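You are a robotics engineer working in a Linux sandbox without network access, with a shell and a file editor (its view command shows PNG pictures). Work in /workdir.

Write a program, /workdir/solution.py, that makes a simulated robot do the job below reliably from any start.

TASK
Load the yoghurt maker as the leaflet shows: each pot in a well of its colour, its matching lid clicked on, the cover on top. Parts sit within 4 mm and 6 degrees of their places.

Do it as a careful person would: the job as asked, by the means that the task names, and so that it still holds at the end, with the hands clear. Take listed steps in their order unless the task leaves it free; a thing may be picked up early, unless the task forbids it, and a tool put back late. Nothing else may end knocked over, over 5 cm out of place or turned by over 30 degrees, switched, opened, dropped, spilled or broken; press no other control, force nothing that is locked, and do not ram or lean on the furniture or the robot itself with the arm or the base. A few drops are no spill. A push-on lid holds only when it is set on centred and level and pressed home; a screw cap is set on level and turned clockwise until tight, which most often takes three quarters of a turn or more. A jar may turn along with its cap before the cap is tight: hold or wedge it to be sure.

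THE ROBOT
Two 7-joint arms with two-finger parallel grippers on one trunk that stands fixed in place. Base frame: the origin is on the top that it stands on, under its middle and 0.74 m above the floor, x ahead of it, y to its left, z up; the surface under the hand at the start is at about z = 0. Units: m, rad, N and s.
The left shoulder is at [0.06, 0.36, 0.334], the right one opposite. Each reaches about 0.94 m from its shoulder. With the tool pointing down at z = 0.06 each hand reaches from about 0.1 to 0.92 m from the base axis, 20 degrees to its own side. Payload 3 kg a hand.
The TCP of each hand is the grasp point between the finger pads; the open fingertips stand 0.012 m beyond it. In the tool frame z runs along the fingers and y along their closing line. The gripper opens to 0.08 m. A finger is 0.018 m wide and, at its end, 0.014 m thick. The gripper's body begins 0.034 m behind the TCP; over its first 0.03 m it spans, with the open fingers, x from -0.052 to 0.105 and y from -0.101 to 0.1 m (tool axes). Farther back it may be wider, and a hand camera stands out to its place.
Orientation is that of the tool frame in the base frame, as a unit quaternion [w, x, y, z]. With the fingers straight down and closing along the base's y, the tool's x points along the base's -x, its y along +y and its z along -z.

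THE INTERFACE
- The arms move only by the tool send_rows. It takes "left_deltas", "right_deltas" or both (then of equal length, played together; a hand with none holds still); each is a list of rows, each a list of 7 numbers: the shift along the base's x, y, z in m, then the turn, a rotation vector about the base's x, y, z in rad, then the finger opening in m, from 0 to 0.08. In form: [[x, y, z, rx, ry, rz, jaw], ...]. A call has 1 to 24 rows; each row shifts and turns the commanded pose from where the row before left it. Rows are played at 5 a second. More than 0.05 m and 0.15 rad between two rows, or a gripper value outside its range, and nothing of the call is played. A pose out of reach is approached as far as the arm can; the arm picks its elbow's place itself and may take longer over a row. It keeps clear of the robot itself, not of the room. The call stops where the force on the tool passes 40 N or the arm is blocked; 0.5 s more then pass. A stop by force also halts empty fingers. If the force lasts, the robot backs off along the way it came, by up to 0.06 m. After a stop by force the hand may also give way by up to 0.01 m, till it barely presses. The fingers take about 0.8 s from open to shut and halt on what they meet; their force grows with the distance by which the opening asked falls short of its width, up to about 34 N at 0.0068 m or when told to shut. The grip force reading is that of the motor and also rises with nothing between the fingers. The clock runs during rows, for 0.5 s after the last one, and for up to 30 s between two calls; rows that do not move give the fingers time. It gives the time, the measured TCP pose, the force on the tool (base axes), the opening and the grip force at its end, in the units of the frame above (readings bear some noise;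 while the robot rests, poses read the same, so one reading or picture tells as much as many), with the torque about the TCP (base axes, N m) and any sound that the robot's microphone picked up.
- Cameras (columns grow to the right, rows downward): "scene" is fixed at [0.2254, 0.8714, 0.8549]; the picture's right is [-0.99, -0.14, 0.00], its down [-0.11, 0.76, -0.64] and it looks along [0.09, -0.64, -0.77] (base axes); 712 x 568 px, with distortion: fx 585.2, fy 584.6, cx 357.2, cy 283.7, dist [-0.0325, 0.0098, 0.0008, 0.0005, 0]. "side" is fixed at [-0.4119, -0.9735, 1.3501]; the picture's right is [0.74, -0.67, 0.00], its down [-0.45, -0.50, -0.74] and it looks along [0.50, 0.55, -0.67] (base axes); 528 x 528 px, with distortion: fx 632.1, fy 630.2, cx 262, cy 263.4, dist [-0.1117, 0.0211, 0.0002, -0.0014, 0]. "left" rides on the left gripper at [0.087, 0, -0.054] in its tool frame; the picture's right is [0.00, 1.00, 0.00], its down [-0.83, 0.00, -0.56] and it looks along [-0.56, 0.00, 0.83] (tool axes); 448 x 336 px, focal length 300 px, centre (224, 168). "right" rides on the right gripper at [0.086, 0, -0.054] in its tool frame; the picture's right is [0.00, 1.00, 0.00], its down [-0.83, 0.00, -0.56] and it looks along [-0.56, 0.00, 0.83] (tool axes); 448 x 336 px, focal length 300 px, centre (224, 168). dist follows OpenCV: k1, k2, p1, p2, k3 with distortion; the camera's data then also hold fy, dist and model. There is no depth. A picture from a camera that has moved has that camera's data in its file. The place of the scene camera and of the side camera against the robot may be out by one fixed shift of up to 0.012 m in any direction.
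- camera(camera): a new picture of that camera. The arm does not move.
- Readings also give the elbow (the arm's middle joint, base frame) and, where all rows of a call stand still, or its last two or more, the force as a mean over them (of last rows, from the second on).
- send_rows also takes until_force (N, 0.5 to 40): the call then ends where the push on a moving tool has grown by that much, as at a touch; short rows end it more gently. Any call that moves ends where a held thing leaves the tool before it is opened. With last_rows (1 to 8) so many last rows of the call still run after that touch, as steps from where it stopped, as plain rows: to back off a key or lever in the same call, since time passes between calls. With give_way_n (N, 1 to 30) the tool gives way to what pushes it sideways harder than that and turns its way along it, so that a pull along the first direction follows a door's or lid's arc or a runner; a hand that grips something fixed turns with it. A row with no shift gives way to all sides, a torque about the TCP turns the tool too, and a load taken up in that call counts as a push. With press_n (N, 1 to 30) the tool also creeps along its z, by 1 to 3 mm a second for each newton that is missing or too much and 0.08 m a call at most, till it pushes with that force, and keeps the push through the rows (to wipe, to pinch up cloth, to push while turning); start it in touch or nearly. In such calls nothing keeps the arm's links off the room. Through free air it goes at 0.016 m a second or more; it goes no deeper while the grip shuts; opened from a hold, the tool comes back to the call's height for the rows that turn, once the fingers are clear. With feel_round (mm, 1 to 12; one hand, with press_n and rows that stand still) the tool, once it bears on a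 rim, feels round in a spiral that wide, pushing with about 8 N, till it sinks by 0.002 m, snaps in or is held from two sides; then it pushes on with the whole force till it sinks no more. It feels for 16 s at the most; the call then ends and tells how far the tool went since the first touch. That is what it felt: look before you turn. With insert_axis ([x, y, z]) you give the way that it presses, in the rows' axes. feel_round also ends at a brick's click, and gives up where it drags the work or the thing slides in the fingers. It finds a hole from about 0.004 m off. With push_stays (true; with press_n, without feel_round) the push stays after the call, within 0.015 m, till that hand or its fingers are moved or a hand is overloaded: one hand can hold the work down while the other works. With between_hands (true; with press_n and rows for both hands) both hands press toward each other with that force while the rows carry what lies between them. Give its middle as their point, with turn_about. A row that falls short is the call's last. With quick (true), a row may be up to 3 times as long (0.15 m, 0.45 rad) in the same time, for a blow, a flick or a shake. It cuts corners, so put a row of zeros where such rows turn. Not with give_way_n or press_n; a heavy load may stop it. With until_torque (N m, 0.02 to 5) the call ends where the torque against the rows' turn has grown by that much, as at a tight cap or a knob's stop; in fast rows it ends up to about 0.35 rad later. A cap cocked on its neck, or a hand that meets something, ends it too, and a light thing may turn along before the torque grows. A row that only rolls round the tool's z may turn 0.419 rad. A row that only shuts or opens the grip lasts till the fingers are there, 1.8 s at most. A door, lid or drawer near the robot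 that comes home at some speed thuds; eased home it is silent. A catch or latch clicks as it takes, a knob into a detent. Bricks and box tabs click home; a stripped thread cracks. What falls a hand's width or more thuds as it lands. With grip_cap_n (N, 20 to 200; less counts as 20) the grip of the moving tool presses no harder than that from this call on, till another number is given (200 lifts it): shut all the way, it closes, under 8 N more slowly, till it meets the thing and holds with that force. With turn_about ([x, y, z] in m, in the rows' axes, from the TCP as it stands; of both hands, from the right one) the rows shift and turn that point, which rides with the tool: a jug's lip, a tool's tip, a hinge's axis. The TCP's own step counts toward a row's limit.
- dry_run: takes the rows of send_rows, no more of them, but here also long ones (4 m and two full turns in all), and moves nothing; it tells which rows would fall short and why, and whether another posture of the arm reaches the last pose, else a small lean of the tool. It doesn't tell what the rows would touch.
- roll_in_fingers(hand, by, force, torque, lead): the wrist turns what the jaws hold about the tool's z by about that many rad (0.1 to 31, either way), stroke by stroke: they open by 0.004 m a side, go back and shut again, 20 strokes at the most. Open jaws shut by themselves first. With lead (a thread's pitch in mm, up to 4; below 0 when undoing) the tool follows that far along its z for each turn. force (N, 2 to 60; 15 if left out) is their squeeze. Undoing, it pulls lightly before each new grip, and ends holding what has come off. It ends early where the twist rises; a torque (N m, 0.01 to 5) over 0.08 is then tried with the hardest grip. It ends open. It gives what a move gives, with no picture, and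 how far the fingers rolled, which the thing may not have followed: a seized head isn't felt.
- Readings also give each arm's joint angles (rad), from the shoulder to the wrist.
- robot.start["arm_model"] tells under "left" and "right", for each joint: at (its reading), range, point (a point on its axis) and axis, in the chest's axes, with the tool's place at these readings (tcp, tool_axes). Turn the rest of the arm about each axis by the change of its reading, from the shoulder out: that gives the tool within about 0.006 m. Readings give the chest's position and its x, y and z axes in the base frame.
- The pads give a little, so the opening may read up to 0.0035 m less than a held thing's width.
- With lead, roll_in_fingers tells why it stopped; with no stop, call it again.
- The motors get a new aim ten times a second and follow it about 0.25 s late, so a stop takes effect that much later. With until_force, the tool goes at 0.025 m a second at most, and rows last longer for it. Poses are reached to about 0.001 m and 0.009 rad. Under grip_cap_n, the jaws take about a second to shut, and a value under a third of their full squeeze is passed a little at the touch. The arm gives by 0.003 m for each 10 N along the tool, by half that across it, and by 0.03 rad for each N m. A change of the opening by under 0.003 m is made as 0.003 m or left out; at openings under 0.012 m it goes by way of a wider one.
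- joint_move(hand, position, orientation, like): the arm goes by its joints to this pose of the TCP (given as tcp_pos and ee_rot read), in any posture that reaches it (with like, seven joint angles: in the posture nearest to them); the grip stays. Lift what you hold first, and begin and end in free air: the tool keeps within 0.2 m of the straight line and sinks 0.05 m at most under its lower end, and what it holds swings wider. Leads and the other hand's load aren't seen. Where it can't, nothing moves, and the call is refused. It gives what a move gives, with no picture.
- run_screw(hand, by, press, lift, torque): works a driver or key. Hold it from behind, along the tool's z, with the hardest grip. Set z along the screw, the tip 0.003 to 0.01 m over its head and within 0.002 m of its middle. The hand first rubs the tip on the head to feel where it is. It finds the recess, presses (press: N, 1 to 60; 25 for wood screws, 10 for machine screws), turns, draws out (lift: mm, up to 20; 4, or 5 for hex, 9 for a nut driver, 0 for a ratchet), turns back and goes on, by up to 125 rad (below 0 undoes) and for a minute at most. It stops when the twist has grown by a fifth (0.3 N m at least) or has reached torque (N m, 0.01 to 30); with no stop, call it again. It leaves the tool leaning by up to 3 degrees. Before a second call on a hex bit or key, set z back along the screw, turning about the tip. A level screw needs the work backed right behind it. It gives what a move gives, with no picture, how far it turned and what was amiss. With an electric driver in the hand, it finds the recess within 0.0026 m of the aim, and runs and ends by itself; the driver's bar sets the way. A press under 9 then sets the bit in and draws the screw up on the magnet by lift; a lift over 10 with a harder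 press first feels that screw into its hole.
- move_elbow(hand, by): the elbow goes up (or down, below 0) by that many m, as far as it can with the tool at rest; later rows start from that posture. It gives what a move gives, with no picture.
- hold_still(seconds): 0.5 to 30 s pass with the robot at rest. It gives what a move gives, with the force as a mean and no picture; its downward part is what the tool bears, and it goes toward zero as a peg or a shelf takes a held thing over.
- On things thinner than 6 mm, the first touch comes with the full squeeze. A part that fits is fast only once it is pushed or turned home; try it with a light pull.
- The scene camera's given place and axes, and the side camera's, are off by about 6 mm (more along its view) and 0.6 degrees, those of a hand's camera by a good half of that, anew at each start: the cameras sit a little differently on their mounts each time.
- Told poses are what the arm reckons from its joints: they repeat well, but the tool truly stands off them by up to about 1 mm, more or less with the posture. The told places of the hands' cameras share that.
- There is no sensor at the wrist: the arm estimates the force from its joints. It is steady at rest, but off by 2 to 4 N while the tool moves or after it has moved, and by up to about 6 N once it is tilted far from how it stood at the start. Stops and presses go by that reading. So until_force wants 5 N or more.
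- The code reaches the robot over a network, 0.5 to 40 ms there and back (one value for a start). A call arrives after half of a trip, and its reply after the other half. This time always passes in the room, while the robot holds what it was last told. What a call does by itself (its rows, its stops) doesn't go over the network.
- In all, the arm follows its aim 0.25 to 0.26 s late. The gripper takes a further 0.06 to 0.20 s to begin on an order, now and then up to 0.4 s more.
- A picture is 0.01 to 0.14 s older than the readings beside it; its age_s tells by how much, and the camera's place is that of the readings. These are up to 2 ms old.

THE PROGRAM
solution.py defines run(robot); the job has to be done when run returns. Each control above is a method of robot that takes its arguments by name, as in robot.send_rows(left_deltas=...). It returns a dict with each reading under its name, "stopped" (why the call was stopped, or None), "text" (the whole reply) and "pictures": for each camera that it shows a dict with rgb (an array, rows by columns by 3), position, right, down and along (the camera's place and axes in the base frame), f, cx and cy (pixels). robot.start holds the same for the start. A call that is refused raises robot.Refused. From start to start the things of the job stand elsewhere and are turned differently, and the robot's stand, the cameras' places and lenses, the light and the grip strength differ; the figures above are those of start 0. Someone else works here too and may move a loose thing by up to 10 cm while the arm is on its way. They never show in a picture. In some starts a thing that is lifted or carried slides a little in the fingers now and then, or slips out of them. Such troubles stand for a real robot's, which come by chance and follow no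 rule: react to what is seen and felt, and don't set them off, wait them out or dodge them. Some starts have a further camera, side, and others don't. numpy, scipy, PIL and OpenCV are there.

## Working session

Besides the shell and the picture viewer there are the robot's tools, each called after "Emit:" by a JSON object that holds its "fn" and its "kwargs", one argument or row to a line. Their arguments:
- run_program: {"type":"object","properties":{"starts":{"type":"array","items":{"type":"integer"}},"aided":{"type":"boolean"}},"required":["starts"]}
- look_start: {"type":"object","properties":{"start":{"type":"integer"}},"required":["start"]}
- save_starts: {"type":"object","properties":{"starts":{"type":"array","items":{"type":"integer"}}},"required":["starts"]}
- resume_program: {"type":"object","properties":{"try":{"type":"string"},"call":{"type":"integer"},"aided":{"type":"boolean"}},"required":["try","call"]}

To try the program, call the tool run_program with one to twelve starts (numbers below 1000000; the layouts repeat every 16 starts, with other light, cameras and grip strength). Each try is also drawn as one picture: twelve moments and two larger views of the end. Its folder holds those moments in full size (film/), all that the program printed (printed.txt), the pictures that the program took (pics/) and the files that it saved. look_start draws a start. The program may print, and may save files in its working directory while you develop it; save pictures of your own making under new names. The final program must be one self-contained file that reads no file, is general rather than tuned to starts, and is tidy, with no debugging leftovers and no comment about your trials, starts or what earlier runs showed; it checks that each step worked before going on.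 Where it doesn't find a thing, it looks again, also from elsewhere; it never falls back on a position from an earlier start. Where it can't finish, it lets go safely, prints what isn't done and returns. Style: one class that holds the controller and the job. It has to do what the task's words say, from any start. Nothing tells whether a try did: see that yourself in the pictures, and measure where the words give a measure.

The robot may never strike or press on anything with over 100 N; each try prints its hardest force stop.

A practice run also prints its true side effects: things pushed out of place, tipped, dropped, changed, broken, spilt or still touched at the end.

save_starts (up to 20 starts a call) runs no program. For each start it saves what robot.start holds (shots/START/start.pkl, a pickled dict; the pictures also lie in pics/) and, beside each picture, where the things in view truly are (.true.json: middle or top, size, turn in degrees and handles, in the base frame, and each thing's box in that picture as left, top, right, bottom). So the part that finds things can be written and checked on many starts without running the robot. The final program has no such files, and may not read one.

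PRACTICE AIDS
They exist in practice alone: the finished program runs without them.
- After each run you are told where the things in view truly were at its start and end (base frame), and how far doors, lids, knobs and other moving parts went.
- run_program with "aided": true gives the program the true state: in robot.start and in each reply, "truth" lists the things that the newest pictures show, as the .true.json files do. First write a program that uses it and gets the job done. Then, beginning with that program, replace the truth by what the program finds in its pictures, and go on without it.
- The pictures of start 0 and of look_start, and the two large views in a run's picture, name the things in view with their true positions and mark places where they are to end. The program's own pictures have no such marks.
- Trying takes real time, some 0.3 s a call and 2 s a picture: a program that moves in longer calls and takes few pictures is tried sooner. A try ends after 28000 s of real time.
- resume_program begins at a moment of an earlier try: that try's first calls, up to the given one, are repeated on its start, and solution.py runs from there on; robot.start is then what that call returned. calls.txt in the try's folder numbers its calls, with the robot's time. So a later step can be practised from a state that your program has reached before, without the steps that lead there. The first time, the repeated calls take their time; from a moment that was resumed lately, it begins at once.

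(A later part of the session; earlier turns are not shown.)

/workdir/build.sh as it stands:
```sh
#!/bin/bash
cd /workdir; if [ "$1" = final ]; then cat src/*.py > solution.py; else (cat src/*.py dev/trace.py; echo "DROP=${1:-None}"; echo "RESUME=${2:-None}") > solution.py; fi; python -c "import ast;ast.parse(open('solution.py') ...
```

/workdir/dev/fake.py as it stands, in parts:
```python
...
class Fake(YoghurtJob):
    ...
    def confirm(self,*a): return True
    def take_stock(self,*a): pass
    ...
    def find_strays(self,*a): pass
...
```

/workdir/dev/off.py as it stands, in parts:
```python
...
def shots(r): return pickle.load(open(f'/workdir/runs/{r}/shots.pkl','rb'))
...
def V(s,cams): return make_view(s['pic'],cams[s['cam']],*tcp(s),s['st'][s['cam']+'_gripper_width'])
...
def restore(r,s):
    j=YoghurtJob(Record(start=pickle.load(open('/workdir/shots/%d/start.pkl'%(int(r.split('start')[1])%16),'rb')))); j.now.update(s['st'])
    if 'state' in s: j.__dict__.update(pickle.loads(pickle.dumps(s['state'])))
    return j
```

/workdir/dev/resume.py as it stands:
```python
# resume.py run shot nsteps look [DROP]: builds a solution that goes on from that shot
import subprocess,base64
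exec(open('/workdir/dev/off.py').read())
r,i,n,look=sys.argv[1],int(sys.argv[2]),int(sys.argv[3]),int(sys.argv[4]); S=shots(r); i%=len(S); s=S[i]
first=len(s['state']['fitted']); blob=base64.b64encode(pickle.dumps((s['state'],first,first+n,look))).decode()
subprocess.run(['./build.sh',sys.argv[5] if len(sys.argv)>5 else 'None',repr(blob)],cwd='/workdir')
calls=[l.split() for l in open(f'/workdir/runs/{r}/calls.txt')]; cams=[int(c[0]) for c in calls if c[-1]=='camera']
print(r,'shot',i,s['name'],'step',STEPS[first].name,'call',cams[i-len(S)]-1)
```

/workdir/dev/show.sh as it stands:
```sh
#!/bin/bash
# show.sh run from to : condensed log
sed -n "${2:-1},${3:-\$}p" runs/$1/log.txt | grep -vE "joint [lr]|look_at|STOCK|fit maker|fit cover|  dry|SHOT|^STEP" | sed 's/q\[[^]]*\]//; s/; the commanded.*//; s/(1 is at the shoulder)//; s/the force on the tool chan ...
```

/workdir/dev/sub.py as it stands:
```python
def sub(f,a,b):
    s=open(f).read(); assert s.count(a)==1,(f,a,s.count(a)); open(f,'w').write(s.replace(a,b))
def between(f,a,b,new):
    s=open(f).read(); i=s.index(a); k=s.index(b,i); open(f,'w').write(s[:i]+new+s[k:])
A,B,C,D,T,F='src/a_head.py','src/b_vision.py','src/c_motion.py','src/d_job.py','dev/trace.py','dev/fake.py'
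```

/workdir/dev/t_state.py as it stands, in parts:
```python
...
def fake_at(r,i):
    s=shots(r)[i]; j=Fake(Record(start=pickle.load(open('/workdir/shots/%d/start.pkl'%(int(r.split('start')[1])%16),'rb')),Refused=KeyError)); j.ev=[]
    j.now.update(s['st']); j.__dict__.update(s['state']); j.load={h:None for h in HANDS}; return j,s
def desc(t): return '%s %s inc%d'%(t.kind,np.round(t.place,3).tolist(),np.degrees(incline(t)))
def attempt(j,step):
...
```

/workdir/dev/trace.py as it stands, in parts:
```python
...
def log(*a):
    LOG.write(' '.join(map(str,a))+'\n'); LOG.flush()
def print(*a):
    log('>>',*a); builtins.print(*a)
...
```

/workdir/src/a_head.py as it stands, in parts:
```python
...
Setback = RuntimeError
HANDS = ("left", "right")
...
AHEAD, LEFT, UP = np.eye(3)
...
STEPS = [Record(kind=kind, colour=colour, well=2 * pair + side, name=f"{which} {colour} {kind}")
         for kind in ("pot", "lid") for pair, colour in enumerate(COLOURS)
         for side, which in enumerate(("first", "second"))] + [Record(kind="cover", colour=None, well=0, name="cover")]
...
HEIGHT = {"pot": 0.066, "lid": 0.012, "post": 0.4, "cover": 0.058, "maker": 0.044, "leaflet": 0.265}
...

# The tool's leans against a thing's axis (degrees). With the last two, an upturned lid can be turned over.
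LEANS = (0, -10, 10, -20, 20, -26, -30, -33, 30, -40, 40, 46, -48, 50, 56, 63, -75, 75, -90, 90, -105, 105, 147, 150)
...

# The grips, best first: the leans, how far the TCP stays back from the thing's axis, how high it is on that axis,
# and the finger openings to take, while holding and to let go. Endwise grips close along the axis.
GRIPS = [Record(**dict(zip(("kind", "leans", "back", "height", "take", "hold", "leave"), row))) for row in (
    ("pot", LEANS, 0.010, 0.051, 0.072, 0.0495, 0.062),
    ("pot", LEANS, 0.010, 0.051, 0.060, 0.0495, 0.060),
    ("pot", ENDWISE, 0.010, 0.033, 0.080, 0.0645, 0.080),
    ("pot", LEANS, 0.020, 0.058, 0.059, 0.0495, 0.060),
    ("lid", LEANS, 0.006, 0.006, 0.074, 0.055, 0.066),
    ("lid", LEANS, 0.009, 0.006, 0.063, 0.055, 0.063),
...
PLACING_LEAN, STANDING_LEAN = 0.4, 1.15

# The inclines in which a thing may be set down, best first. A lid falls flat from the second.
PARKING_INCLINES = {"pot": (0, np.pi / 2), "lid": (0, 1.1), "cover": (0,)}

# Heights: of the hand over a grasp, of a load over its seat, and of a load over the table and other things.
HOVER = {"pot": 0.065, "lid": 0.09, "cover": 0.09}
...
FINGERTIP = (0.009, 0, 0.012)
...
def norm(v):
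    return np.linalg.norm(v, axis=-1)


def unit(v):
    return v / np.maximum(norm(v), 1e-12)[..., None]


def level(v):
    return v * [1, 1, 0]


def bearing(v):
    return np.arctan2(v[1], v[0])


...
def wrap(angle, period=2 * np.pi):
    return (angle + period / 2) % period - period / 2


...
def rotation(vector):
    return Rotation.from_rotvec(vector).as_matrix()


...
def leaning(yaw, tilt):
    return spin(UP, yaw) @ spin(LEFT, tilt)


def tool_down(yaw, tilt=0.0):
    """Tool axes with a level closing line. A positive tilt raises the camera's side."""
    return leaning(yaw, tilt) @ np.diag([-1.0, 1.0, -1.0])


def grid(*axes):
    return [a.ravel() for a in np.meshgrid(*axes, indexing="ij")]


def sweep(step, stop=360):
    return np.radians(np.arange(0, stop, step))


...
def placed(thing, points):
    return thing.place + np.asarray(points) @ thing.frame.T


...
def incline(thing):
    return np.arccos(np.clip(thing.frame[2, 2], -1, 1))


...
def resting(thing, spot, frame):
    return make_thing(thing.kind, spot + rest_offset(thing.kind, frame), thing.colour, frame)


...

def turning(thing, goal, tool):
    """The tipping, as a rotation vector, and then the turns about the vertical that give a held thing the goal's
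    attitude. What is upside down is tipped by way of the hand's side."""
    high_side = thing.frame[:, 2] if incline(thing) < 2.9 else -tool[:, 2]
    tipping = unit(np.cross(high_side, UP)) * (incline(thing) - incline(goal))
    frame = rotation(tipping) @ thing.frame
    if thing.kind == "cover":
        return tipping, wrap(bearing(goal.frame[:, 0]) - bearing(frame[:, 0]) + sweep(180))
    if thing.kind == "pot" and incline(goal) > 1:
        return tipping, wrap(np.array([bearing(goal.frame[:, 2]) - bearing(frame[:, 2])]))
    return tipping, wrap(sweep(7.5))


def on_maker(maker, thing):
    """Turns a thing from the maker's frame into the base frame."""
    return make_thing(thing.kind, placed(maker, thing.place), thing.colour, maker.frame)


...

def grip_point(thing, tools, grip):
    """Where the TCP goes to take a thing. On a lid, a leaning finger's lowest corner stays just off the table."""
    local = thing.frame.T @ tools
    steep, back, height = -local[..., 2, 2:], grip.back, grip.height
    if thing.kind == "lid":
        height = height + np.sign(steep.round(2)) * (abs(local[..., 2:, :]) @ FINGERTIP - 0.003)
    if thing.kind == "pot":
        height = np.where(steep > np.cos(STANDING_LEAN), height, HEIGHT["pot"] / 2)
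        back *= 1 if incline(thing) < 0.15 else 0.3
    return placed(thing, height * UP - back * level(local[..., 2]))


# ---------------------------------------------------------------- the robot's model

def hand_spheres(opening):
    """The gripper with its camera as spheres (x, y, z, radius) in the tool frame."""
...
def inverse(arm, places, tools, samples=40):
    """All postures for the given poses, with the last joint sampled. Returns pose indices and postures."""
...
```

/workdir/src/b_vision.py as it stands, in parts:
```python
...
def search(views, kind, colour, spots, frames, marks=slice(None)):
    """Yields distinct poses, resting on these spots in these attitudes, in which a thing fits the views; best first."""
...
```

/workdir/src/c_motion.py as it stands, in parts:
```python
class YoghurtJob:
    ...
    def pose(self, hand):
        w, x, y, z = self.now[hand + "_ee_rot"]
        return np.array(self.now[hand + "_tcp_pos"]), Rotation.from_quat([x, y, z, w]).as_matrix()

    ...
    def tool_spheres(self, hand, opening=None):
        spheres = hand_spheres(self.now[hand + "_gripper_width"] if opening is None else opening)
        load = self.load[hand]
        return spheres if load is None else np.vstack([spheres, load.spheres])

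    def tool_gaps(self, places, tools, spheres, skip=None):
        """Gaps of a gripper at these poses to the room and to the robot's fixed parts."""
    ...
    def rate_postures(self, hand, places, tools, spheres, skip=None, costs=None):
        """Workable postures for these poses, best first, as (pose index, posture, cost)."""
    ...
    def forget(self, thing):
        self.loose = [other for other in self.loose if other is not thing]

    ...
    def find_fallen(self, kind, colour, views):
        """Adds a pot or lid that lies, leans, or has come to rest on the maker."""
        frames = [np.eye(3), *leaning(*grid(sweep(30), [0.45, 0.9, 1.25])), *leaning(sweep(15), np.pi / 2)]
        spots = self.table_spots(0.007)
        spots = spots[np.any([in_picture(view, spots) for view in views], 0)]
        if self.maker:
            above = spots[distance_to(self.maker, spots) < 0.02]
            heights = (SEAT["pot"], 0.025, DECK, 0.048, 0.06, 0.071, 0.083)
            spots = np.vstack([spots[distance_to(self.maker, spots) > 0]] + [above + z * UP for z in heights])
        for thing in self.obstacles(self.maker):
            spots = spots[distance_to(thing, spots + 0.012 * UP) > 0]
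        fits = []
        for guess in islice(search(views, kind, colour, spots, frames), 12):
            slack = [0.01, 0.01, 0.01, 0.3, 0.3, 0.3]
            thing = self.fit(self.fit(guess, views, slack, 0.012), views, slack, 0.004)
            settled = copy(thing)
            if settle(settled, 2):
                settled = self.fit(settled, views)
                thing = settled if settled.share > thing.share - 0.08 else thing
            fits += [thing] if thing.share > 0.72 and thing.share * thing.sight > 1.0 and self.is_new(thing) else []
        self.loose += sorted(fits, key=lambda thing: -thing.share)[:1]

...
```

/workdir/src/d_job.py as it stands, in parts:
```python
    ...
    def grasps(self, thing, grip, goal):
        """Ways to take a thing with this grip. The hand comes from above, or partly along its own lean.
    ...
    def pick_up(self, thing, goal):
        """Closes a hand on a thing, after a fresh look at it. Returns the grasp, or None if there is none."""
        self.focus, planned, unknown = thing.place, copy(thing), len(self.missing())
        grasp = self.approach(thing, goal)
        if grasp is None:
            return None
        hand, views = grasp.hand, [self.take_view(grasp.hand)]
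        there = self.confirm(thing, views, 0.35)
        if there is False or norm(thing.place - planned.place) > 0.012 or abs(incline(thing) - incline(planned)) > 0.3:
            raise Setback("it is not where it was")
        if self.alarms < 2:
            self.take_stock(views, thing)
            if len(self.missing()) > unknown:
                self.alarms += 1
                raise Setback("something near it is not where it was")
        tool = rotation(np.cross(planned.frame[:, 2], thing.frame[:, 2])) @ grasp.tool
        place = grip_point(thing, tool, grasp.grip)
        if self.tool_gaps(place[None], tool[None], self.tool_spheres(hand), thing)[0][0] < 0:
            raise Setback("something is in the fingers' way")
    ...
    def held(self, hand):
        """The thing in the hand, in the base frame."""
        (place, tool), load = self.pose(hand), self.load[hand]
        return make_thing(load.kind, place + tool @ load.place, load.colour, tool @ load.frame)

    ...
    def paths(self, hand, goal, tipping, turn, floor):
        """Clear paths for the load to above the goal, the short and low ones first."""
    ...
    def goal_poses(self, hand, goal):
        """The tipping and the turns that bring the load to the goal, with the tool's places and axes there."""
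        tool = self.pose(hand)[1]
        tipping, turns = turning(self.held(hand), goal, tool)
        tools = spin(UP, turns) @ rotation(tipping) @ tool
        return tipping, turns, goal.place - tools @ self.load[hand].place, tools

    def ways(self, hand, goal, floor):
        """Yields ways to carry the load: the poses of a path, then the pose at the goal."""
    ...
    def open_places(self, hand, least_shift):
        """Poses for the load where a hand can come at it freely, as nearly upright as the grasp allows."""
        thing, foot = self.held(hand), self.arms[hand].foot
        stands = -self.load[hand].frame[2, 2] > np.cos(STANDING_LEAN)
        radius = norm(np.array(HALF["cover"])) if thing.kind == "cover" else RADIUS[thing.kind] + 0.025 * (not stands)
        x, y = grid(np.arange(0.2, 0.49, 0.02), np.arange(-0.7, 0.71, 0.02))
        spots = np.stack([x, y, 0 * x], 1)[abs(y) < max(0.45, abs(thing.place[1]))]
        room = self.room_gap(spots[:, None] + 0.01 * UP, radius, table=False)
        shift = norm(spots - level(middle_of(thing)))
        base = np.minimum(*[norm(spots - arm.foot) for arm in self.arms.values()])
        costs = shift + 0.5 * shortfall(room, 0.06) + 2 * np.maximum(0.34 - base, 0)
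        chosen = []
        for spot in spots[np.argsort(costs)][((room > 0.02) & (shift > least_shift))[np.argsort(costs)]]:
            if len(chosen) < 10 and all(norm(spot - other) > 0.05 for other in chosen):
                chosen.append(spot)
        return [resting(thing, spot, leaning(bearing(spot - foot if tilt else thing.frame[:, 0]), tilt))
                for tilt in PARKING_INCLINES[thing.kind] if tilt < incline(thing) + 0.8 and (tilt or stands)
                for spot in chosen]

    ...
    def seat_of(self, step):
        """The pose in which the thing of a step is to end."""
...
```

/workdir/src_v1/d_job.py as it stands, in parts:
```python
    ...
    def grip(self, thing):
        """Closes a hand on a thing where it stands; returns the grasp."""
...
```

```bash
cd /workdir && python - <<'E'
exec(open('dev/sub.py').read())
between(A,"# The tool's leans against a thing's axis","# The grips, best first",'''# The tool's leans against a thing's axis (degrees). With the last two, an upturned thing can be turned over.
SIDEWAYS, ENDWISE = (-75, 75, -90, 90, -105, 105), (-90, 90)
LEANS = (0, -10, 10, -20, 20, -26, -30, -33, 30, -40, 40, 46, -48, 50, 56, 63, *SIDEWAYS, 147, 150)

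''')
sub(A,'''    ("pot", ENDWISE, 0.010, 0.033, 0.080, 0.0645, 0.080),
    ("pot", LEANS, 0.020, 0.058, 0.059, 0.0495, 0.060),
''','''    ("pot", ENDWISE, 0.003, 0.033, 0.080, 0.0645, 0.080),
    ("pot", LEANS, 0.008, 0.058, 0.059, 0.0495, 0.060),
    ("pot", SIDEWAYS, 0.008, 0.022, 0.062, 0.0495, 0.062),
    ("pot", SIDEWAYS, 0.008, 0.044, 0.062, 0.0495, 0.062),
''')
between(A,'def grip_point(','\n\n# ---------------------------------------------------------------- the robot\'s model','''def grip_point(thing, tools, grip):
    """Where the TCP goes to take a thing.

    On a lid, a leaning finger's lowest corner stays just off the table. A pot is held near the end that the hand
    comes from, or by its middle if the hand comes from the side.
    """
    local = thing.frame.T @ tools
    steep, back, height = -local[..., 2, 2:], grip.back, grip.height
    if thing.kind == "lid":
        height = height + np.sign(steep.round(2)) * (abs(local[..., 2:, :]) @ FINGERTIP - 0.003)
    if thing.kind == "pot" and grip.leans == LEANS:
        end, middle = np.sign(steep) * (abs(steep) > np.cos(STANDING_LEAN)), HEIGHT["pot"] / 2
        height, back = middle + end * (height - middle), back * np.where(end, 1, 0.3)
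    return placed(thing, height * UP - back * level(local[..., 2]))
''')
sub(C,'''        frames = [np.eye(3), *leaning(*grid(sweep(30), [0.45, 0.9, 1.25])), *leaning(sweep(15), np.pi / 2)]
''','''        frames = [np.eye(3), *leaning(*grid(sweep(30), [0.45, 0.9, 1.25])), *leaning(sweep(15), np.pi / 2)]
        if kind == "pot":
            frames += [frame * [1, -1, -1] for frame in frames if frame[2, 2] > 0.1]
''')
sub(D,'''        there = self.confirm(thing, views, 0.35)
        if there is False or norm(thing.place - planned.place) > 0.012 or abs(incline(thing) - incline(planned)) > 0.3:
            raise Setback("it is not where it was")
''','''        if self.confirm(thing, views, 0.35) is False:
            self.forget(thing)
            raise Setback("it is not where it was")
        if norm(thing.place - planned.place) > 0.012 or abs(incline(thing) - incline(planned)) > 0.3:
            raise Setback("it does not lie as it seemed to")
''')
E
./build.sh; cat dev/fake.py | head -60
cat > dev/t_up.py <<'E'
exec(open('/workdir/dev/t_state.py').read().split("if __name__=='__main__':\n  for")[0])
import re
def stray_at(r,pat):
    n=None
    for l in open(f'runs/{r}/log.txt'):
        if l.startswith('SHOT'): n=int(l.split()[1])
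        if re.search(pat,l): return n
for r,pat in(('024_start79',r'STOCK 3 \[\(.pot., .yellow'),('024_start64',r'STOCK 3 \[\(.pot., .yellow')):
    n=stray_at(r,pat); S=shots(r); j=restore(r,S[n]); views=[V(s,j.cameras) for s in S[n-2:n+1]]; j.take_stock(views); k=len(j.loose); t0=time.time(); j.find_strays(views)
    print(r,n,[(desc(t),round(t.share,2)) for t in j.loose[k:]],'%.1f'%(time.time()-t0))
    if len(j.loose)==k:
        views=[V(s,j.cameras) for s in S[n+1:n+11]]; j.take_stock(views); k=len(j.loose); t0=time.time(); j.find_strays(views); print([(desc(t),round(t.share,2)) for t in j.loose[k:]],'%.1f'%(time.time()-t0))
    f,_=fake_at(r,n); f.loose=[t for t in j.loose if t.kind!='pot' or t.colour!='yellow' or incline(t)>.2]; attempt(f,STEPS[len(f.fitted)])
f,_=fake_at('024_start72',-1); attempt(f,STEPS[5])
for r,k in(('018_start61',2),('018_start50',3)):
    j,s=fake_at(r,-1); attempt(j,STEPS[k])
E
python dev/t_up.py
```

```text
# kinematic stand-in: checks that plans exist for every layout and that the code runs
exec(open('/workdir/dev/off.py').read())
class Fake(YoghurtJob):
    def call(self,control,**a):
        if control=='joint_move':
            h=a['hand']; self.setq(h,np.array(a['like']))
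        else:
            h='left' if 'left_deltas' in a else 'right'; p,t=self.pose(h); q=self.posture(h)
            for r in a[h+'_deltas']:
                p=p+r[:3]; t=rotation(r[3:6])@t
                if norm(np.array(r[:6]))>1e-4:
                    _,Q=inverse(self.arms[h],p[None],t[None],120)
                    if len(Q): q=Q[np.argmin(norm(Q-q))]
                L=self.load[h]
                if L:
                    self.setp(h,p,t); H=self.held(h); z=H.place[2]-rest_offset(H.kind,H.frame)[2]
                    if 'until_force' in a and z<(SEAT[H.kind] if distance_to(self.maker,level(H.place))<.001 else 0): break
            self.setp(h,p,t); self.now[h+'_joint angles']=q
            w=r[6]; self.now[h+'_gripper_width']=w
            if 'press_n' in a: self.heard+='snap'
        return {'stopped':None}
    def setp(self,h,p,t):
        x,y,z,w=Rotation.from_matrix(t).as_quat(); self.now[h+'_tcp_pos']=p; self.now[h+'_ee_rot']=[w,x,y,z]
    def setq(self,h,q):
        _,p,t=forward(self.arms[h],q); self.setp(h,p[0],t[0]); self.now[h+'_joint angles']=q
    def in_reach(self,h,poses): return len(set(inverse(self.arms[h],np.array([p for p,_ in poses]),np.array([t for _,t in poses]))[0]))==len(poses)
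    def take_view(self,h): return None
    def confirm(self,*a): return True
    def take_stock(self,*a): pass
    def survey(self): pass
    def find_strays(self,*a): pass
    def sight_load(self,*a): pass
    def check_seated(self,*a): pass
    def take_load(self,h,t,g): super().take_load(h,t,g); self.now[h+'_gripper_width']=g.hold
    def holds(self,h): return True
    def tool_spheres(self,h,opening=None): return super().tool_spheres(h,self.load[h].grip.hold if self.load[h] else opening)
    def approach(self,t,goal):
        g=super().approach(t,goal); self.ev.append('%s%s%s'%(t.kind[0],g.hand[0].upper(),round(np.degrees(g.lean))) if g else 'NOGRASP'); return g
    def carry(self,h,goals,*a):
        t0=time.time(); g=super().carry(h,goals,*a); dt=time.time()-t0
        if not g or dt>4: self.ev.append('(%s %.0fs)'%('ok' if g else 'NOCARRY',dt))
        return g
ATTEMPTS=1
def fake(s):
    R=Record(start=pickle.load(open(f'/workdir/shots/{s}/start.pkl','rb')),Refused=KeyError); j=Fake(R); j.ev=[]; j.surveyed=True
    for c in j.cameras.values(): c.calibrated=True
    for t in truth(s):
        t.place[2]=0
        if t.kind in('maker','leaflet'): setattr(j,t.kind,t)
        else: j.loose.append(t)
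    return j
if __name__=='__main__':
  for s in map(int,sys.argv[1:]):
    j=fake(s); t0=time.time(); m=j.missing()
    for k,c in m:
        if k in RADIUS: STEPS[:]=STEPS
    j.work(); print(s,m,' '.join(j.ev),'%.0fs'%(time.time()-t0),flush=True)
024_start79 52 [('pot [0.357, 0.223, 0.066] inc180', np.float64(0.99))] 6.7
pR150 g0 ->pot [0.329, 0.409, 0.026] inc90 pL48 g0 ->pot [0.4, 0.44, 0.0] inc0 pL10 g0 ->pot [0.388, 0.03, 0.014] inc0 DONE 3s
024_start64 34 [('pot [0.328, 0.122, 0.073] inc125', np.float64(0.96))] 6.5
pR147 g0 (NOCARRY 0s) ->None it had to be tipped over 0s
NOGRASP  there is no way to reach it 0s
pL48 g0 ->pot [0.48, -0.18, 0.0] inc0 pR0 g0 ->pot [0.278, -0.088, 0.014] inc0 DONE 2s
pR40 g0 ->pot [0.46, 0.12, 0.0] inc0 pL0 g0 ->pot [0.353, 0.106, 0.014] inc0 DONE 2s
```

```bash
cd /workdir && cat > dev/t_up2.py <<'E'
exec(open('/workdir/dev/t_state.py').read().split("if __name__=='__main__':\n  for")[0])
r='024_start64'; n=34; S=shots(r); j=restore(r,S[n]); views=[V(s,j.cameras) for s in S[n-2:n+1]]; j.take_stock(views); j.find_strays(views)
f,_=fake_at(r,n); f.loose=[t for t in j.loose if t.kind!='pot' or t.colour!='yellow' or incline(t)>.2]
t=f.loose[-1]; goal=f.seat_of(STEPS[2])
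G=sorted(f.grasps(t,GRIPS[0],goal),key=lambda g:g.cost); seen=set()
for g in G:
    k=(round(np.degrees(g.lean)),tuple(g.tool[:,2].round(1)))
    if k not in seen and len(seen)<12: seen.add(k); print(g.hand,k[0],g.tool[:,2].round(2),g.tool[:,0].round(2),round(g.cost,2))
g=f.pick_up(t,goal); h=g.hand; goals=f.open_places(h,.03); print(len(goals))
for gl in goals[:4]:
    tip,turns,places,tools=f.goal_poses(h,gl); print(desc(gl),turns,tools[0][:,2].round(2),tools[0][:,0].round(2),f.tool_gaps(places,tools,hand_spheres(.062)),len(f.rate_postures(h,places,tools,hand_spheres(.062))))
print('--- tight')
f,_=fake_at('024_start72',-1); t=[u for u in f.loose if incline(u)>1][0]; goal=f.seat_of(STEPS[5])
for grip in GRIPS[4:6]:
    yaw,lean=grid(sweep(7.5),np.radians(grip.leans)); tools=t.frame@tool_down(yaw,lean); ok=(-tools[:,2,2]>.4)&(abs(tools[:,2,1])<.75); tools=tools[ok]; P=grip_point(t,tools,grip)
    room,body=f.tool_gaps(P,tools,hand_spheres(grip.take),t); k=room.argmax(); print(room[k],tools[k].T.round(2).tolist(),[f.tool_gaps(P[k:k+1]+[0,0,z],tools[k:k+1],hand_spheres(grip.take),t)[0][0].round(4) for z in(.03,.065)],len(list(f.grasps(t,grip,goal))))
    for h in HANDS: print(h,len(inverse(f.arms[h],P[k:k+1],tools[k:k+1])[0]),len(f.rate_postures(h,P[k:k+1],tools[k:k+1],hand_spheres(grip.take),t)))
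E
python dev/t_up2.py
```

```text
right 147 [ 0.47 -0.03 -0.88] [ 0.5  -0.81  0.3 ] 21.24
right 150 [ 0.49 -0.08 -0.87] [ 0.48 -0.81  0.34] 21.58
10
pot [0.385, 0.29, 0.026] inc90 [1.72336914] [ 0.16  0.86 -0.49] [0.58 0.32 0.75] (array([-0.03713203]), array([0.14576749])) 0
pot [0.328, 0.309, 0.026] inc90 [1.80649675] [ 0.09  0.87 -0.49] [0.55 0.37 0.75] (array([-0.031]), array([0.08678431])) 0
pot [0.453, -0.079, 0.026] inc90 [1.23666256] [ 0.54  0.68 -0.49] [0.66 0.01 0.75] (array([-0.031]), array([0.21931184])) 0
pot [0.29, 0.349, 0.026] inc90 [1.87336239] [ 0.03  0.87 -0.49] [0.52 0.4  0.75] (array([-0.01061894]), array([0.04328199])) 0
--- tight
0.0015535895901336114 [[-1.0, 0.02, 0.0], [0.02, 1.0, 0.0], [0.0, 0.0, -1.0]] [np.float64(0.0194), np.float64(0.0476)] 0
left 22 0
right 10 0
-0.000590375539923263 [[-1.0, 0.02, -0.0], [0.02, 0.99, 0.13], [0.0, 0.13, -0.99]] [np.float64(0.0141), np.float64(0.0312)] 0
left 24 0
right 12 0
```

```bash
cd /workdir && python - <<'E'
exec(open('dev/sub.py').read())
sub(A,"SIDEWAYS, ENDWISE = (-75, 75, -90, 90, -105, 105), (-90, 90)","SIDEWAYS, ENDWISE = (-75, 75, -83, 83, -90, 90, -97, 97, -105, 105), (-90, 90)")
between(A,'def turning(','def on_maker','''def turning(thing, goal, tool):
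    """The tipping, as a rotation vector, and then the turns about the vertical that give a held thing the goal's
    attitude. What is upside down is tipped by way of the hand's side. A pot is laid down with that side up."""
    axis = thing.frame[:, 2]
    hand_side = unit(np.cross(axis, np.cross(axis, tool[:, 2])))
    if thing.kind == "pot" and incline(goal) > 1:
        tipping = unit(np.cross(hand_side, UP)) * np.arccos(hand_side[2])
        return tipping, wrap(np.array([bearing(goal.frame[:, 2]) - bearing(rotation(tipping) @ axis)]))
    tipping = unit(np.cross(axis if incline(thing) < 2.9 else hand_side, UP)) * (incline(thing) - incline(goal))
    if thing.kind == "cover":
        return tipping, wrap(bearing(goal.frame[:, 0]) - bearing(rotation(tipping) @ thing.frame[:, 0]) + sweep(180))
    return tipping, wrap(sweep(7.5))


''')
E
./build.sh; python dev/t_up.py; python dev/t_state.py
```

```text
024_start79 52 [('pot [0.357, 0.223, 0.066] inc180', np.float64(0.99))] 7.2
pR150 g0 ->pot [0.329, 0.409, 0.026] inc90 pL48 g0 ->pot [0.4, 0.44, 0.0] inc0 pL10 g0 ->pot [0.388, 0.03, 0.014] inc0 DONE 3s
024_start64 34 [('pot [0.328, 0.122, 0.073] inc125', np.float64(0.96))] 7.1
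pR147 g0 (NOCARRY 0s) ->None it had to be tipped over 0s
pL83 g4 ->pot [0.348, 0.432, 0.026] inc90 pL75 g0 ->pot [0.308, 0.431, 0.026] inc90 pL48 g0 ->pot [0.4, 0.44, 0.0] inc0 pL10 g0 ->pot [0.397, 0.138, 0.013] inc0 DONE 4s
pL48 g0 ->pot [0.48, -0.18, 0.0] inc0 pR0 g0 ->pot [0.278, -0.088, 0.014] inc0 DONE 2s
pR40 g0 ->pot [0.46, 0.12, 0.0] inc0 pL0 g0 ->pot [0.353, 0.106, 0.014] inc0 DONE 2s
pL48 g0 ->pot [0.48, -0.18, 0.0] inc0 pR0 g0 ->pot [0.278, -0.088, 0.014] inc0 DONE 2s
pR40 g0 ->pot [0.46, 0.12, 0.0] inc0 pL0 g0 ->pot [0.353, 0.106, 0.014] inc0 DONE 2s
lR90 g10 ->lid [0.397, 0.076, 0.025] inc63 it had to be tipped over 1s
True lid [0.36, -0.2, 0.012] inc180
lR150 g6 it had to be tipped over 0s
```

```bash
cd /workdir && grep -n -A14 "^def turning" src/a_head.py && cat >> dev/t_up2.py <<'E'
E
sed -i '/--- tight/,$d' dev/t_up2.py && cat >> dev/t_up2.py <<'E'
gl=goals[0]; tip,turns,places,tools=f.goal_poses(h,gl)
print('held',desc(f.held(h)),'gaps now',f.tool_gaps(f.pose(h)[0][None],f.pose(h)[1][None],f.tool_spheres(h)))
for gl in goals:
    tip,turns,places,tools=f.goal_poses(h,gl); print(desc(gl),len(f.rate_postures(h,places,tools,hand_spheres(.062))),len(f.paths(h,gl,tip,turns[0],.032)),len(list(f.ways(h,gl,.032))))
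E
python dev/t_up2.py
```

```text
234:def turning(thing, goal, tool):
235-    """The tipping, as a rotation vector, and then the turns about the vertical that give a held thing the goal's
236-    attitude. What is upside down is tipped by way of the hand's side. A pot is laid down with that side up."""
237-    axis = thing.frame[:, 2]
238-    hand_side = unit(np.cross(axis, np.cross(axis, tool[:, 2])))
239-    if thing.kind == "pot" and incline(goal) > 1:
240-        tipping = unit(np.cross(hand_side, UP)) * np.arccos(hand_side[2])
241-        return tipping, wrap(np.array([bearing(goal.frame[:, 2]) - bearing(rotation(tipping) @ axis)]))
242-    tipping = unit(np.cross(axis if incline(thing) < 2.9 else hand_side, UP)) * (incline(thing) - incline(goal))
243-    if thing.kind == "cover":
244-        return tipping, wrap(bearing(goal.frame[:, 0]) - bearing(rotation(tipping) @ thing.frame[:, 0]) + sweep(180))
245-    return tipping, wrap(sweep(7.5))
246-
247-
248-def on_maker(maker, thing):
right 147 [ 0.47 -0.03 -0.88] [ 0.5  -0.81  0.3 ] 21.24
right 150 [ 0.49 -0.08 -0.87] [ 0.48 -0.81  0.34] 21.58
10
pot [0.385, 0.29, 0.026] inc90 [1.87293704] [ 0.37  0.75 -0.54] [0.24 0.49 0.84] (array([-0.02493685]), array([0.12078785])) 0
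pot [0.328, 0.309, 0.026] inc90 [1.95606465] [ 0.31  0.78 -0.54] [0.2  0.51 0.84] (array([-0.01392269]), array([0.06425356])) 0
pot [0.453, -0.079, 0.026] inc90 [1.38623046] [ 0.68  0.49 -0.54] [0.44 0.32 0.84] (array([-0.01887596]), array([0.21698715])) 0
pot [0.29, 0.349, 0.026] inc90 [2.02293029] [ 0.26  0.8  -0.54] [0.17 0.52 0.84] (array([0.00918183]), array([0.01920318])) 0
held pot [0.328, 0.122, 0.073] inc125 gaps now (array([-0.01]), array([0.17734005]))
pot [0.385, 0.29, 0.026] inc90 0 34 0
pot [0.328, 0.309, 0.026] inc90 0 31 0
pot [0.453, -0.079, 0.026] inc90 0 32 0
pot [0.29, 0.349, 0.026] inc90 0 28 0
pot [0.27, 0.289, 0.026] inc90 0 30 0
pot [0.367, -0.396, 0.026] inc90 0 32 0
pot [0.427, -0.415, 0.026] inc90 0 34 0
pot [0.252, 0.388, 0.026] inc90 0 0 0
pot [0.232, 0.328, 0.026] inc90 0 0 0
pot [0.328, -0.432, 0.026] inc90 0 30 0
```

```bash
cd /workdir && python - <<'E'
exec(open('dev/sub.py').read())
between(A,"# The inclines in which a thing may be set down","# Heights: of the hand",'''# How a thing may be set down, best first: its incline, and the bearing of that, seen from the arm's base.
# A lid falls flat from its second incline.
PARKING = {"pot": ((0, 0), (np.pi / 2, 0), (np.pi / 2, 1.2), (np.pi / 2, -1.2)), "lid": ((0, 0), (1.1, 0)),
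           "cover": ((0, 0),)}

''')
sub(D,'''        return [resting(thing, spot, leaning(bearing(spot - foot if tilt else thing.frame[:, 0]), tilt))
                for tilt in PARKING_INCLINES[thing.kind] if tilt < incline(thing) + 0.8 and (tilt or stands)
''','''        return [resting(thing, spot, leaning(bearing(spot - foot if tilt else thing.frame[:, 0]) + turn, tilt))
                for tilt, turn in PARKING[thing.kind] if tilt < incline(thing) + 0.8 and (tilt or stands)
''')
E
./build.sh; python dev/t_up.py; (python dev/fake.py 0 1 2 3 4 5 6 7 > /tmp/f1.txt &  python dev/fake.py 8 9 10 11 12 13 14 15 > /tmp/f2.txt; wait); cat /tmp/f1.txt /tmp/f2.txt | cut -c1-170
```

```text
024_start79 52 [('pot [0.357, 0.223, 0.066] inc180', np.float64(0.99))] 6.8
pR150 g0 ->pot [0.329, 0.409, 0.026] inc90 pL48 g0 ->pot [0.4, 0.44, 0.0] inc0 pL10 g0 ->pot [0.388, 0.03, 0.014] inc0 DONE 3s
024_start64 34 [('pot [0.328, 0.122, 0.073] inc125', np.float64(0.96))] 6.4
pR147 g0 ->pot [0.385, -0.429, 0.026] inc90 pR48 g0 ->pot [0.44, -0.4, 0.0] inc0 pR0 g0 ->pot [0.283, 0.099, 0.014] inc0 DONE 4s
pL83 g4 ->pot [0.348, 0.432, 0.026] inc90 pL75 g0 ->pot [0.308, 0.431, 0.026] inc90 pL48 g0 ->pot [0.4, 0.44, 0.0] inc0 pL10 g0 ->pot [0.397, 0.138, 0.013] inc0 DONE 4s
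pL48 g0 ->pot [0.48, -0.18, 0.0] inc0 pR0 g0 ->pot [0.278, -0.088, 0.014] inc0 DONE 2s
pR40 g0 ->pot [0.46, 0.12, 0.0] inc0 pL0 g0 ->pot [0.353, 0.106, 0.014] inc0 DONE 2s
The maker is loaded.
0 [] pL46 pR20 pL63 pR20 pL20 pL30 pL20 pL10 pR10 lL10 lL0 lR0 lL0 lL0 lL20 cR0 17s
The maker is loaded.
1 [] pR0 pL56 pL10 pR0 pR0 pL10 pL20 lL0 lL10 lL0 lL0 lR40 lR10 lL26 lL0 cR0 15s
The maker is loaded.
2 [] pR0 pR10 pL10 pR40 pL10 pR0 pL46 pL10 lL10 lL0 lL0 lL26 lL0 lL0 lL10 cR0 15s
The maker is loaded.
3 [] pL0 pL30 pL10 pR0 pL30 pR0 pR10 pL56 pL10 lR0 lR30 lR10 lL0 lR0 lL20 lL26 lL0 cR0 17s
The maker is loaded.
4 [] pR0 pR20 pL30 pL10 pR0 pR0 pL10 lL0 lR30 lR20 lL0 lL0 lR0 lL26 lL0 cR0 16s
The maker is loaded.
5 [] pR10 pL56 pR10 pL10 pL50 pL10 pL0 pL30 pL10 lL10 lR30 lR10 lR0 lR10 lL20 lL10 cR0 19s
The maker is loaded.
6 [] pR0 pL10 pR0 pR0 pR0 pR10 lR10 lR20 lR20 lR20 lR0 lR30 lR20 cR0 16s
The maker is loaded.
7 [] pL0 pR0 pR0 pR0 pR10 pR0 lL0 lR40 lR10 lL10 lR50 lR10 lR10 lL20 cR0 14s
The maker is loaded.
8 [] pL10 pL46 pL30 pR10 pL10 pL20 pL10 pL40 pL10 lR0 lL0 lR0 lL26 lL0 lR0 lL0 cR0 18s
The maker is loaded.
9 [] pL0 pR10 pL0 pR0 pR0 pR10 lL0 lL30 lL0 lL0 lL0 lL0 lR30 lR20 cR0 15s
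The maker is loaded.
10 [] pR0 pL50 pR0 pL10 pR10 pR0 pR0 lL0 lR46 lL0 lL0 lL0 lR10 lL20 cR0 14s
The maker is loaded.
11 [] pR0 pL40 pL20 pR0 pR0 pL0 pL56 pR0 lL0 lL10 lL0 lL20 lL0 lR30 lR10 cR0 15s
The maker is loaded.
12 [] pL10 pL46 pL50 pL0 pL30 pL20 pR40 pR0 pL0 pL46 pL10 lL0 lR0 lL0 lR0 lR0 lL10 cR0 20s
The maker is loaded.
13 [] pL0 pR10 pR0 pR0 pR10 pR20 lR20 lL26 lR10 lR10 lL0 lL0 lL20 cR0 13s
The maker is loaded.
14 [] pL20 pL46 pL10 pL10 pL20 pL0 pL0 lR0 lL0 lR0 lR0 lR0 lL10 cR0 15s
The maker is loaded.
15 [] pR0 pR0 pR0 pL46 pL10 pL0 pL63 pL10 lR0 lR40 lR10 lR20 lL0 lL0 lL20 cR0 15s
```

```bash
cd /workdir && python dev/resume.py 024_start79 52 2 1
```

```text
024_start79 shot 52 look_at step second yellow pot call 345
```

Emit:
{"fn": "resume_program", "kwargs": {
  "try": "024_start79",
  "call": 345,
  "aided": true
}}

```text
start 79: the program ran to its end; ended at 656 s after 119 calls; force stops 0; side effects: none; picture: runs/025_start79/film.png
truly, at the start (base frame, m): yoghurt maker middle [0.35, 0.026, 0.022], turned -86.0 degrees; strawberry pot middle [0.182, 0.15, 0.033], turned 140.0 degrees; strawberry pot middle [0.339, 0.272, 0.033], turned -5.0 degrees; mango pot middle [0.237, 0.348, 0.033], turned 91.0 degrees; mango pot middle [0.389, 0.367, 0.033], turned -74.0 degrees; plain pot middle [0.178, 0.407, 0.033], turned 180.0 degrees; plain pot middle [0.421, 0.265, 0.033], turned 60.0 degrees; clear cover middle [0.59, -0.292, 0.04], turned -48.0 degrees; red lid middle [0.239, -0.422, 0.006], turned -166.0 degrees; red lid middle [0.136, 0.032, 0.006], turned -125.0 degrees; yellow lid middle [0.106, -0.073, 0.006], turned 64.0 degrees; yellow lid middle [0.347, -0.511, 0.006], turned -51.0 degrees; blue lid middle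 [0.032, -0.17, 0.006], turned 169.0 degrees; blue lid middle [0.336, -0.242, 0.006], turned 71.0 degrees; leaflet middle [0.582, 0.219, 0.133], turned -91.0 degrees
truly, at the end (base frame, m): yoghurt maker middle [0.35, 0.026, 0.022], turned -86.0 degrees; strawberry pot middle [0.384, 0.104, 0.047], turned 140.0 degrees; strawberry pot middle [0.306, 0.1, 0.047], turned -18.0 degrees; mango pot middle [0.387, 0.029, 0.047], turned -92.0 degrees; mango pot middle [0.313, 0.024, 0.047], turned -118.0 degrees; plain pot middle [0.178, 0.407, 0.033], turned 180.0 degrees; plain pot middle [0.317, -0.052, 0.047], turned 30.0 degrees; clear cover middle [0.59, -0.292, 0.04], turned -48.0 degrees; red lid middle [0.239, -0.422, 0.006], turned -166.0 degrees; red lid middle [0.136, 0.032, 0.006], turned -125.0 degrees; yellow lid middle [0.106, -0.073, 0.006], turned 64.0 degrees; yellow lid middle [0.347, -0.511, 0.006], turned -51.0 degrees; blue lid middle [0.032, -0.17, 0.006], turned 169.0 degrees; blue lid middle [0.336, -0.242, 0.006], turned 71.0 degrees
STRAY pot yellow [0.3567, 0.2226, 0.0657] inc180 dir29 0.99 2.99 cpu 6.2
  true mango pot [0.356, 0.222, 0.033] tilt 180
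second yellow pot: a move fell short
  true mango pot [0.3, 0.321, 0.026] tilt 90
second yellow pot: a move was stopped
ALL DONE
cpu 13
```

```bash
cd /workdir && dev/show.sh 025_start79 1 130 | head -70
```

```text
   fit pot yellow [0.3569, 0.0946, 0.1001] inc8 dir98 by [3.5, -6.0, 1.8] share 0.31 sight 3.00
GONE pot yellow [0.3534, 0.1006, 0.0983] inc0
>> STRAY pot yellow [0.3567, 0.2226, 0.0657] inc180 dir29 0.99 2.99 cpu 6.2
>>   true mango pot [0.356, 0.222, 0.033] tilt 180
PICK pot yellow [0.3567, 0.2226, 0.0657] inc180 dir29
GRASP left yaw -121 lean 150 grip 0 cost 17.36 cpu 0.1
   521.9 l [0.3592, 0.2268, 0.1162] w0.0717 F[1.2, -2.1, -0.3]  
   fit pot yellow [0.3568, 0.2224, 0.0656] inc179 dir28 by [0.0, -0.1, -0.1] share 0.93 sight 0.86
   fit lid blue [0.3352, -0.2407, 0.0] inc0 by [0.0, -0.0, 0.0] share 0.00 sight 0.28
   fit lid red [0.237, -0.421, 0.0] inc0 by [-0.8, -1.0, 0.0] share 0.68 sight 0.32
   523.5 l [0.3593, 0.227, 0.1156] w0.0717 F[1.4, -2.2, -0.1]  
   526.7 l [0.3591, 0.2266, 0.0504] w0.0717 F[0.1, -0.9, -0.3]  
   528.4 l [0.3592, 0.2267, 0.0502] w0.0495 F[0.0, -0.9, -0.1]  
   530.2 l [0.3592, 0.2268, 0.0824] w0.0493 F[0.2, -0.3, -2.2]  
   536.0 l [0.2916, 0.3047, 0.063] w0.0490 F[0.8, -0.6, 1.4]  
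CARRIED pot yellow [0.2831, 0.2916, 0.026] inc90 dir59 cpu 0.5
   538.7 l [0.2913, 0.3045, 0.0354] w0.0490 F[-0.6, 0.9, 2.0]  
   540.2 l [0.2912, 0.3056, 0.0325] w0.0490 F[-0.3, 1.3, 4.1]  stopped in row 5 (left hand): TOUCH
SEAT above 0.0016
   541.3 l [0.2912, 0.3057, 0.0325] w0.0620 F[-0.3, 0.9, 3.5]  
   542.6 l [0.291, 0.3063, 0.0976] w0.0620 F[-0.2, 0.0, 3.0]  
PICK pot yellow [0.2831, 0.292, 0.026] inc90 dir59
   543.7 l [0.2911, 0.3061, 0.0976] w0.0720 F[0.0, 0.2, 2.9]  
GRASP left yaw 59 lean 40 grip 0 cost 3.60 cpu 0.2
   550.0 l [0.3277, 0.3671, 0.0863] w0.0720 F[0.3, -1.8, -3.2]  
   fit pot yellow [0.2826, 0.2929, 0.026] inc90 dir59 by [-0.6, 0.9, -0.0] share 0.92 sight 1.00
   554.3 l [0.3087, 0.3365, 0.0331] w0.0720 F[1.9, 0.2, -1.4]  
   556.2 l [0.3088, 0.3365, 0.033] w0.0490 F[1.9, 0.5, -1.3]  
   558.0 l [0.3084, 0.3364, 0.0652] w0.0490 F[0.3, 0.5, -3.5]  
   563.6 l [0.3646, 0.3539, 0.0928] w0.0490 F[1.2, -0.7, -1.8]  
   564.8 l [0.3673, 0.3569, 0.0924] w0.0490 F[1.2, -1.1, -1.7]  left OOR: row 3 (row 3: the arm would meet the robot's body; 
>> second yellow pot: a move fell short
   572.2 l [0.3999, 0.3865, 0.0829] w0.0452 F[-0.6, -1.7, -2.0]  stopped in row 20 (left hand): the held thing left the tool
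>>   true mango pot [0.3, 0.321, 0.026] tilt 90
>> second yellow pot: a move was stopped
   572.9 l [0.3999, 0.3864, 0.083] w0.0622 F[-1.0, -1.3, -2.2]  
   574.2 l [0.3997, 0.387, 0.1478] w0.0622 F[1.0, -1.2, -2.0]  
   fit pot yellow [0.3959, 0.3811, 0.0287] inc1 by [-3.1, 1.3, -3.3] share 0.27 sight 2.44
GONE pot yellow [0.3991, 0.3798, 0.032] inc0
NEW pot yellow [0.3974, 0.3838, 0.0] inc0 0.97 1.00
PICK pot yellow [0.3974, 0.3838, 0.0] inc0
GRASP left yaw 15 lean 10 grip 0 cost 1.53 cpu 0.3
   590.9 l [0.3987, 0.3841, 0.1157] w0.0722 F[0.5, -0.6, 1.2]  
   fit pot yellow [0.397, 0.3837, -0.0001] inc0 by [-0.4, -0.0, -0.1] share 0.99 sight 1.00
   592.1 l [0.3987, 0.3843, 0.1166] w0.0722 F[0.2, 0.1, 1.0]  
   595.4 l [0.3994, 0.3842, 0.0509] w0.0722 F[0.8, -0.7, 1.7]  
   597.1 l [0.3994, 0.3842, 0.0508] w0.0498 F[1.2, -0.1, 1.1]  
   599.0 l [0.3987, 0.3843, 0.0828] w0.0498 F[1.8, 0.0, -1.9]  
   604.3 l [0.3895, 0.0273, 0.1372] w0.0498 F[1.0, 1.1, -0.3]  
CARRIED pot yellow [0.3879, 0.0289, 0.0134] inc0 cpu 0.5
   in hand by [-0.1, 0.9, 0.9] [0.0, 0.1, 0.0]
   606.6 l [0.3897, 0.0272, 0.1029] w0.0498 F[1.9, 0.4, 0.8]  
   607.3 l [0.3897, 0.0272, 0.103] w0.0498 F[1.9, 0.3, 0.8]  
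   in hand by [-0.2, 0.1, -0.1] [-0.0, 0.1, 0.0]
   608.5 l [0.3881, 0.0269, 0.1035] w0.0498 F[2.9, 0.5, 0.4]  
   609.6 l [0.3898, 0.0272, 0.1032] w0.0498 F[2.0, 0.1, -0.2]  
   612.9 l [0.3883, 0.0269, 0.0696] w0.0498 F[1.0, 0.1, -0.3]  
   614.9 l [0.3891, 0.0274, 0.0647] w0.0498 F[0.1, -1.0, 2.2]  stopped in row 7 (left hand): TOUCH
SEAT above -0.0005
   615.9 l [0.3891, 0.0274, 0.0647] w0.0617 F[0.1, -0.6, 2.0]  
   617.2 l [0.3888, 0.0277, 0.1297] w0.0617 F[1.5, -0.5, 0.7]  
   fit pot yellow [0.3877, 0.0291, 0.0135] inc0 by [-0.1, 0.1, 0.0] share 0.93 sight 0.83
PICK pot blue [0.4216, 0.2658, 0.0] inc0
   619.1 l [0.3888, 0.0276, 0.1295] w0.0717 F[1.5, -0.6, 0.7]  
GRASP left yaw -15 lean 0 grip 0 cost 1.12 cpu 0.3
   623.8 l [0.4213, 0.2658, 0.1156] w0.0717 F[1.1, -2.2, 0.9]  
   fit pot blue [0.4216, 0.266, -0.0001] inc0 by [-0.0, 0.2, -0.1] share 0.84 sight 1.00
   625.0 l [0.4217, 0.266, 0.116] w0.0717 F[1.2, -0.3, 1.3]  
```

```bash
cd /workdir && ./build.sh final && python - <<'E'
import ast,re,collections
src=open('solution.py').read(); tree=ast.parse(src)
names=collections.Counter(re.findall(r'[A-Za-z_][A-Za-z_0-9]*',src))
defs=set()
for n in ast.walk(tree):
    if isinstance(n,(ast.FunctionDef,ast.ClassDef)): defs.add(n.name)
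    if isinstance(n,(ast.Import,ast.ImportFrom)): defs|={a.asname or a.name for a in n.names}
for n in tree.body:
    if isinstance(n,ast.Assign): defs|={m.id for t in n.targets for m in ast.walk(t) if isinstance(m,ast.Name)}
print('unused',[d for d in defs if names[d]<2])
for f in ast.walk(tree):
    if isinstance(f,ast.FunctionDef):
        st={m.id for m in ast.walk(f) if isinstance(m,ast.Name) and isinstance(m.ctx,ast.Store)}|{a.arg for a in f.args.args}
        ld={m.id for m in ast.walk(f) if isinstance(m,ast.Name) and isinstance(m.ctx,ast.Load)}
        u=st-ld-{'_','self'}
        if u: print(f.name,u)
print(sum(isinstance(n,ast.ClassDef) for n in ast.walk(tree)),'class;',len(src.splitlines()),'lines')
print(re.findall(r'.*(?:truth|open\(|pickle|start \d|trial).*',src))
E
cp solution.py /workdir/dev/final_v1.py
```

```text
unused ['__init__', 'run']
1 class; 1601 lines
[]
```

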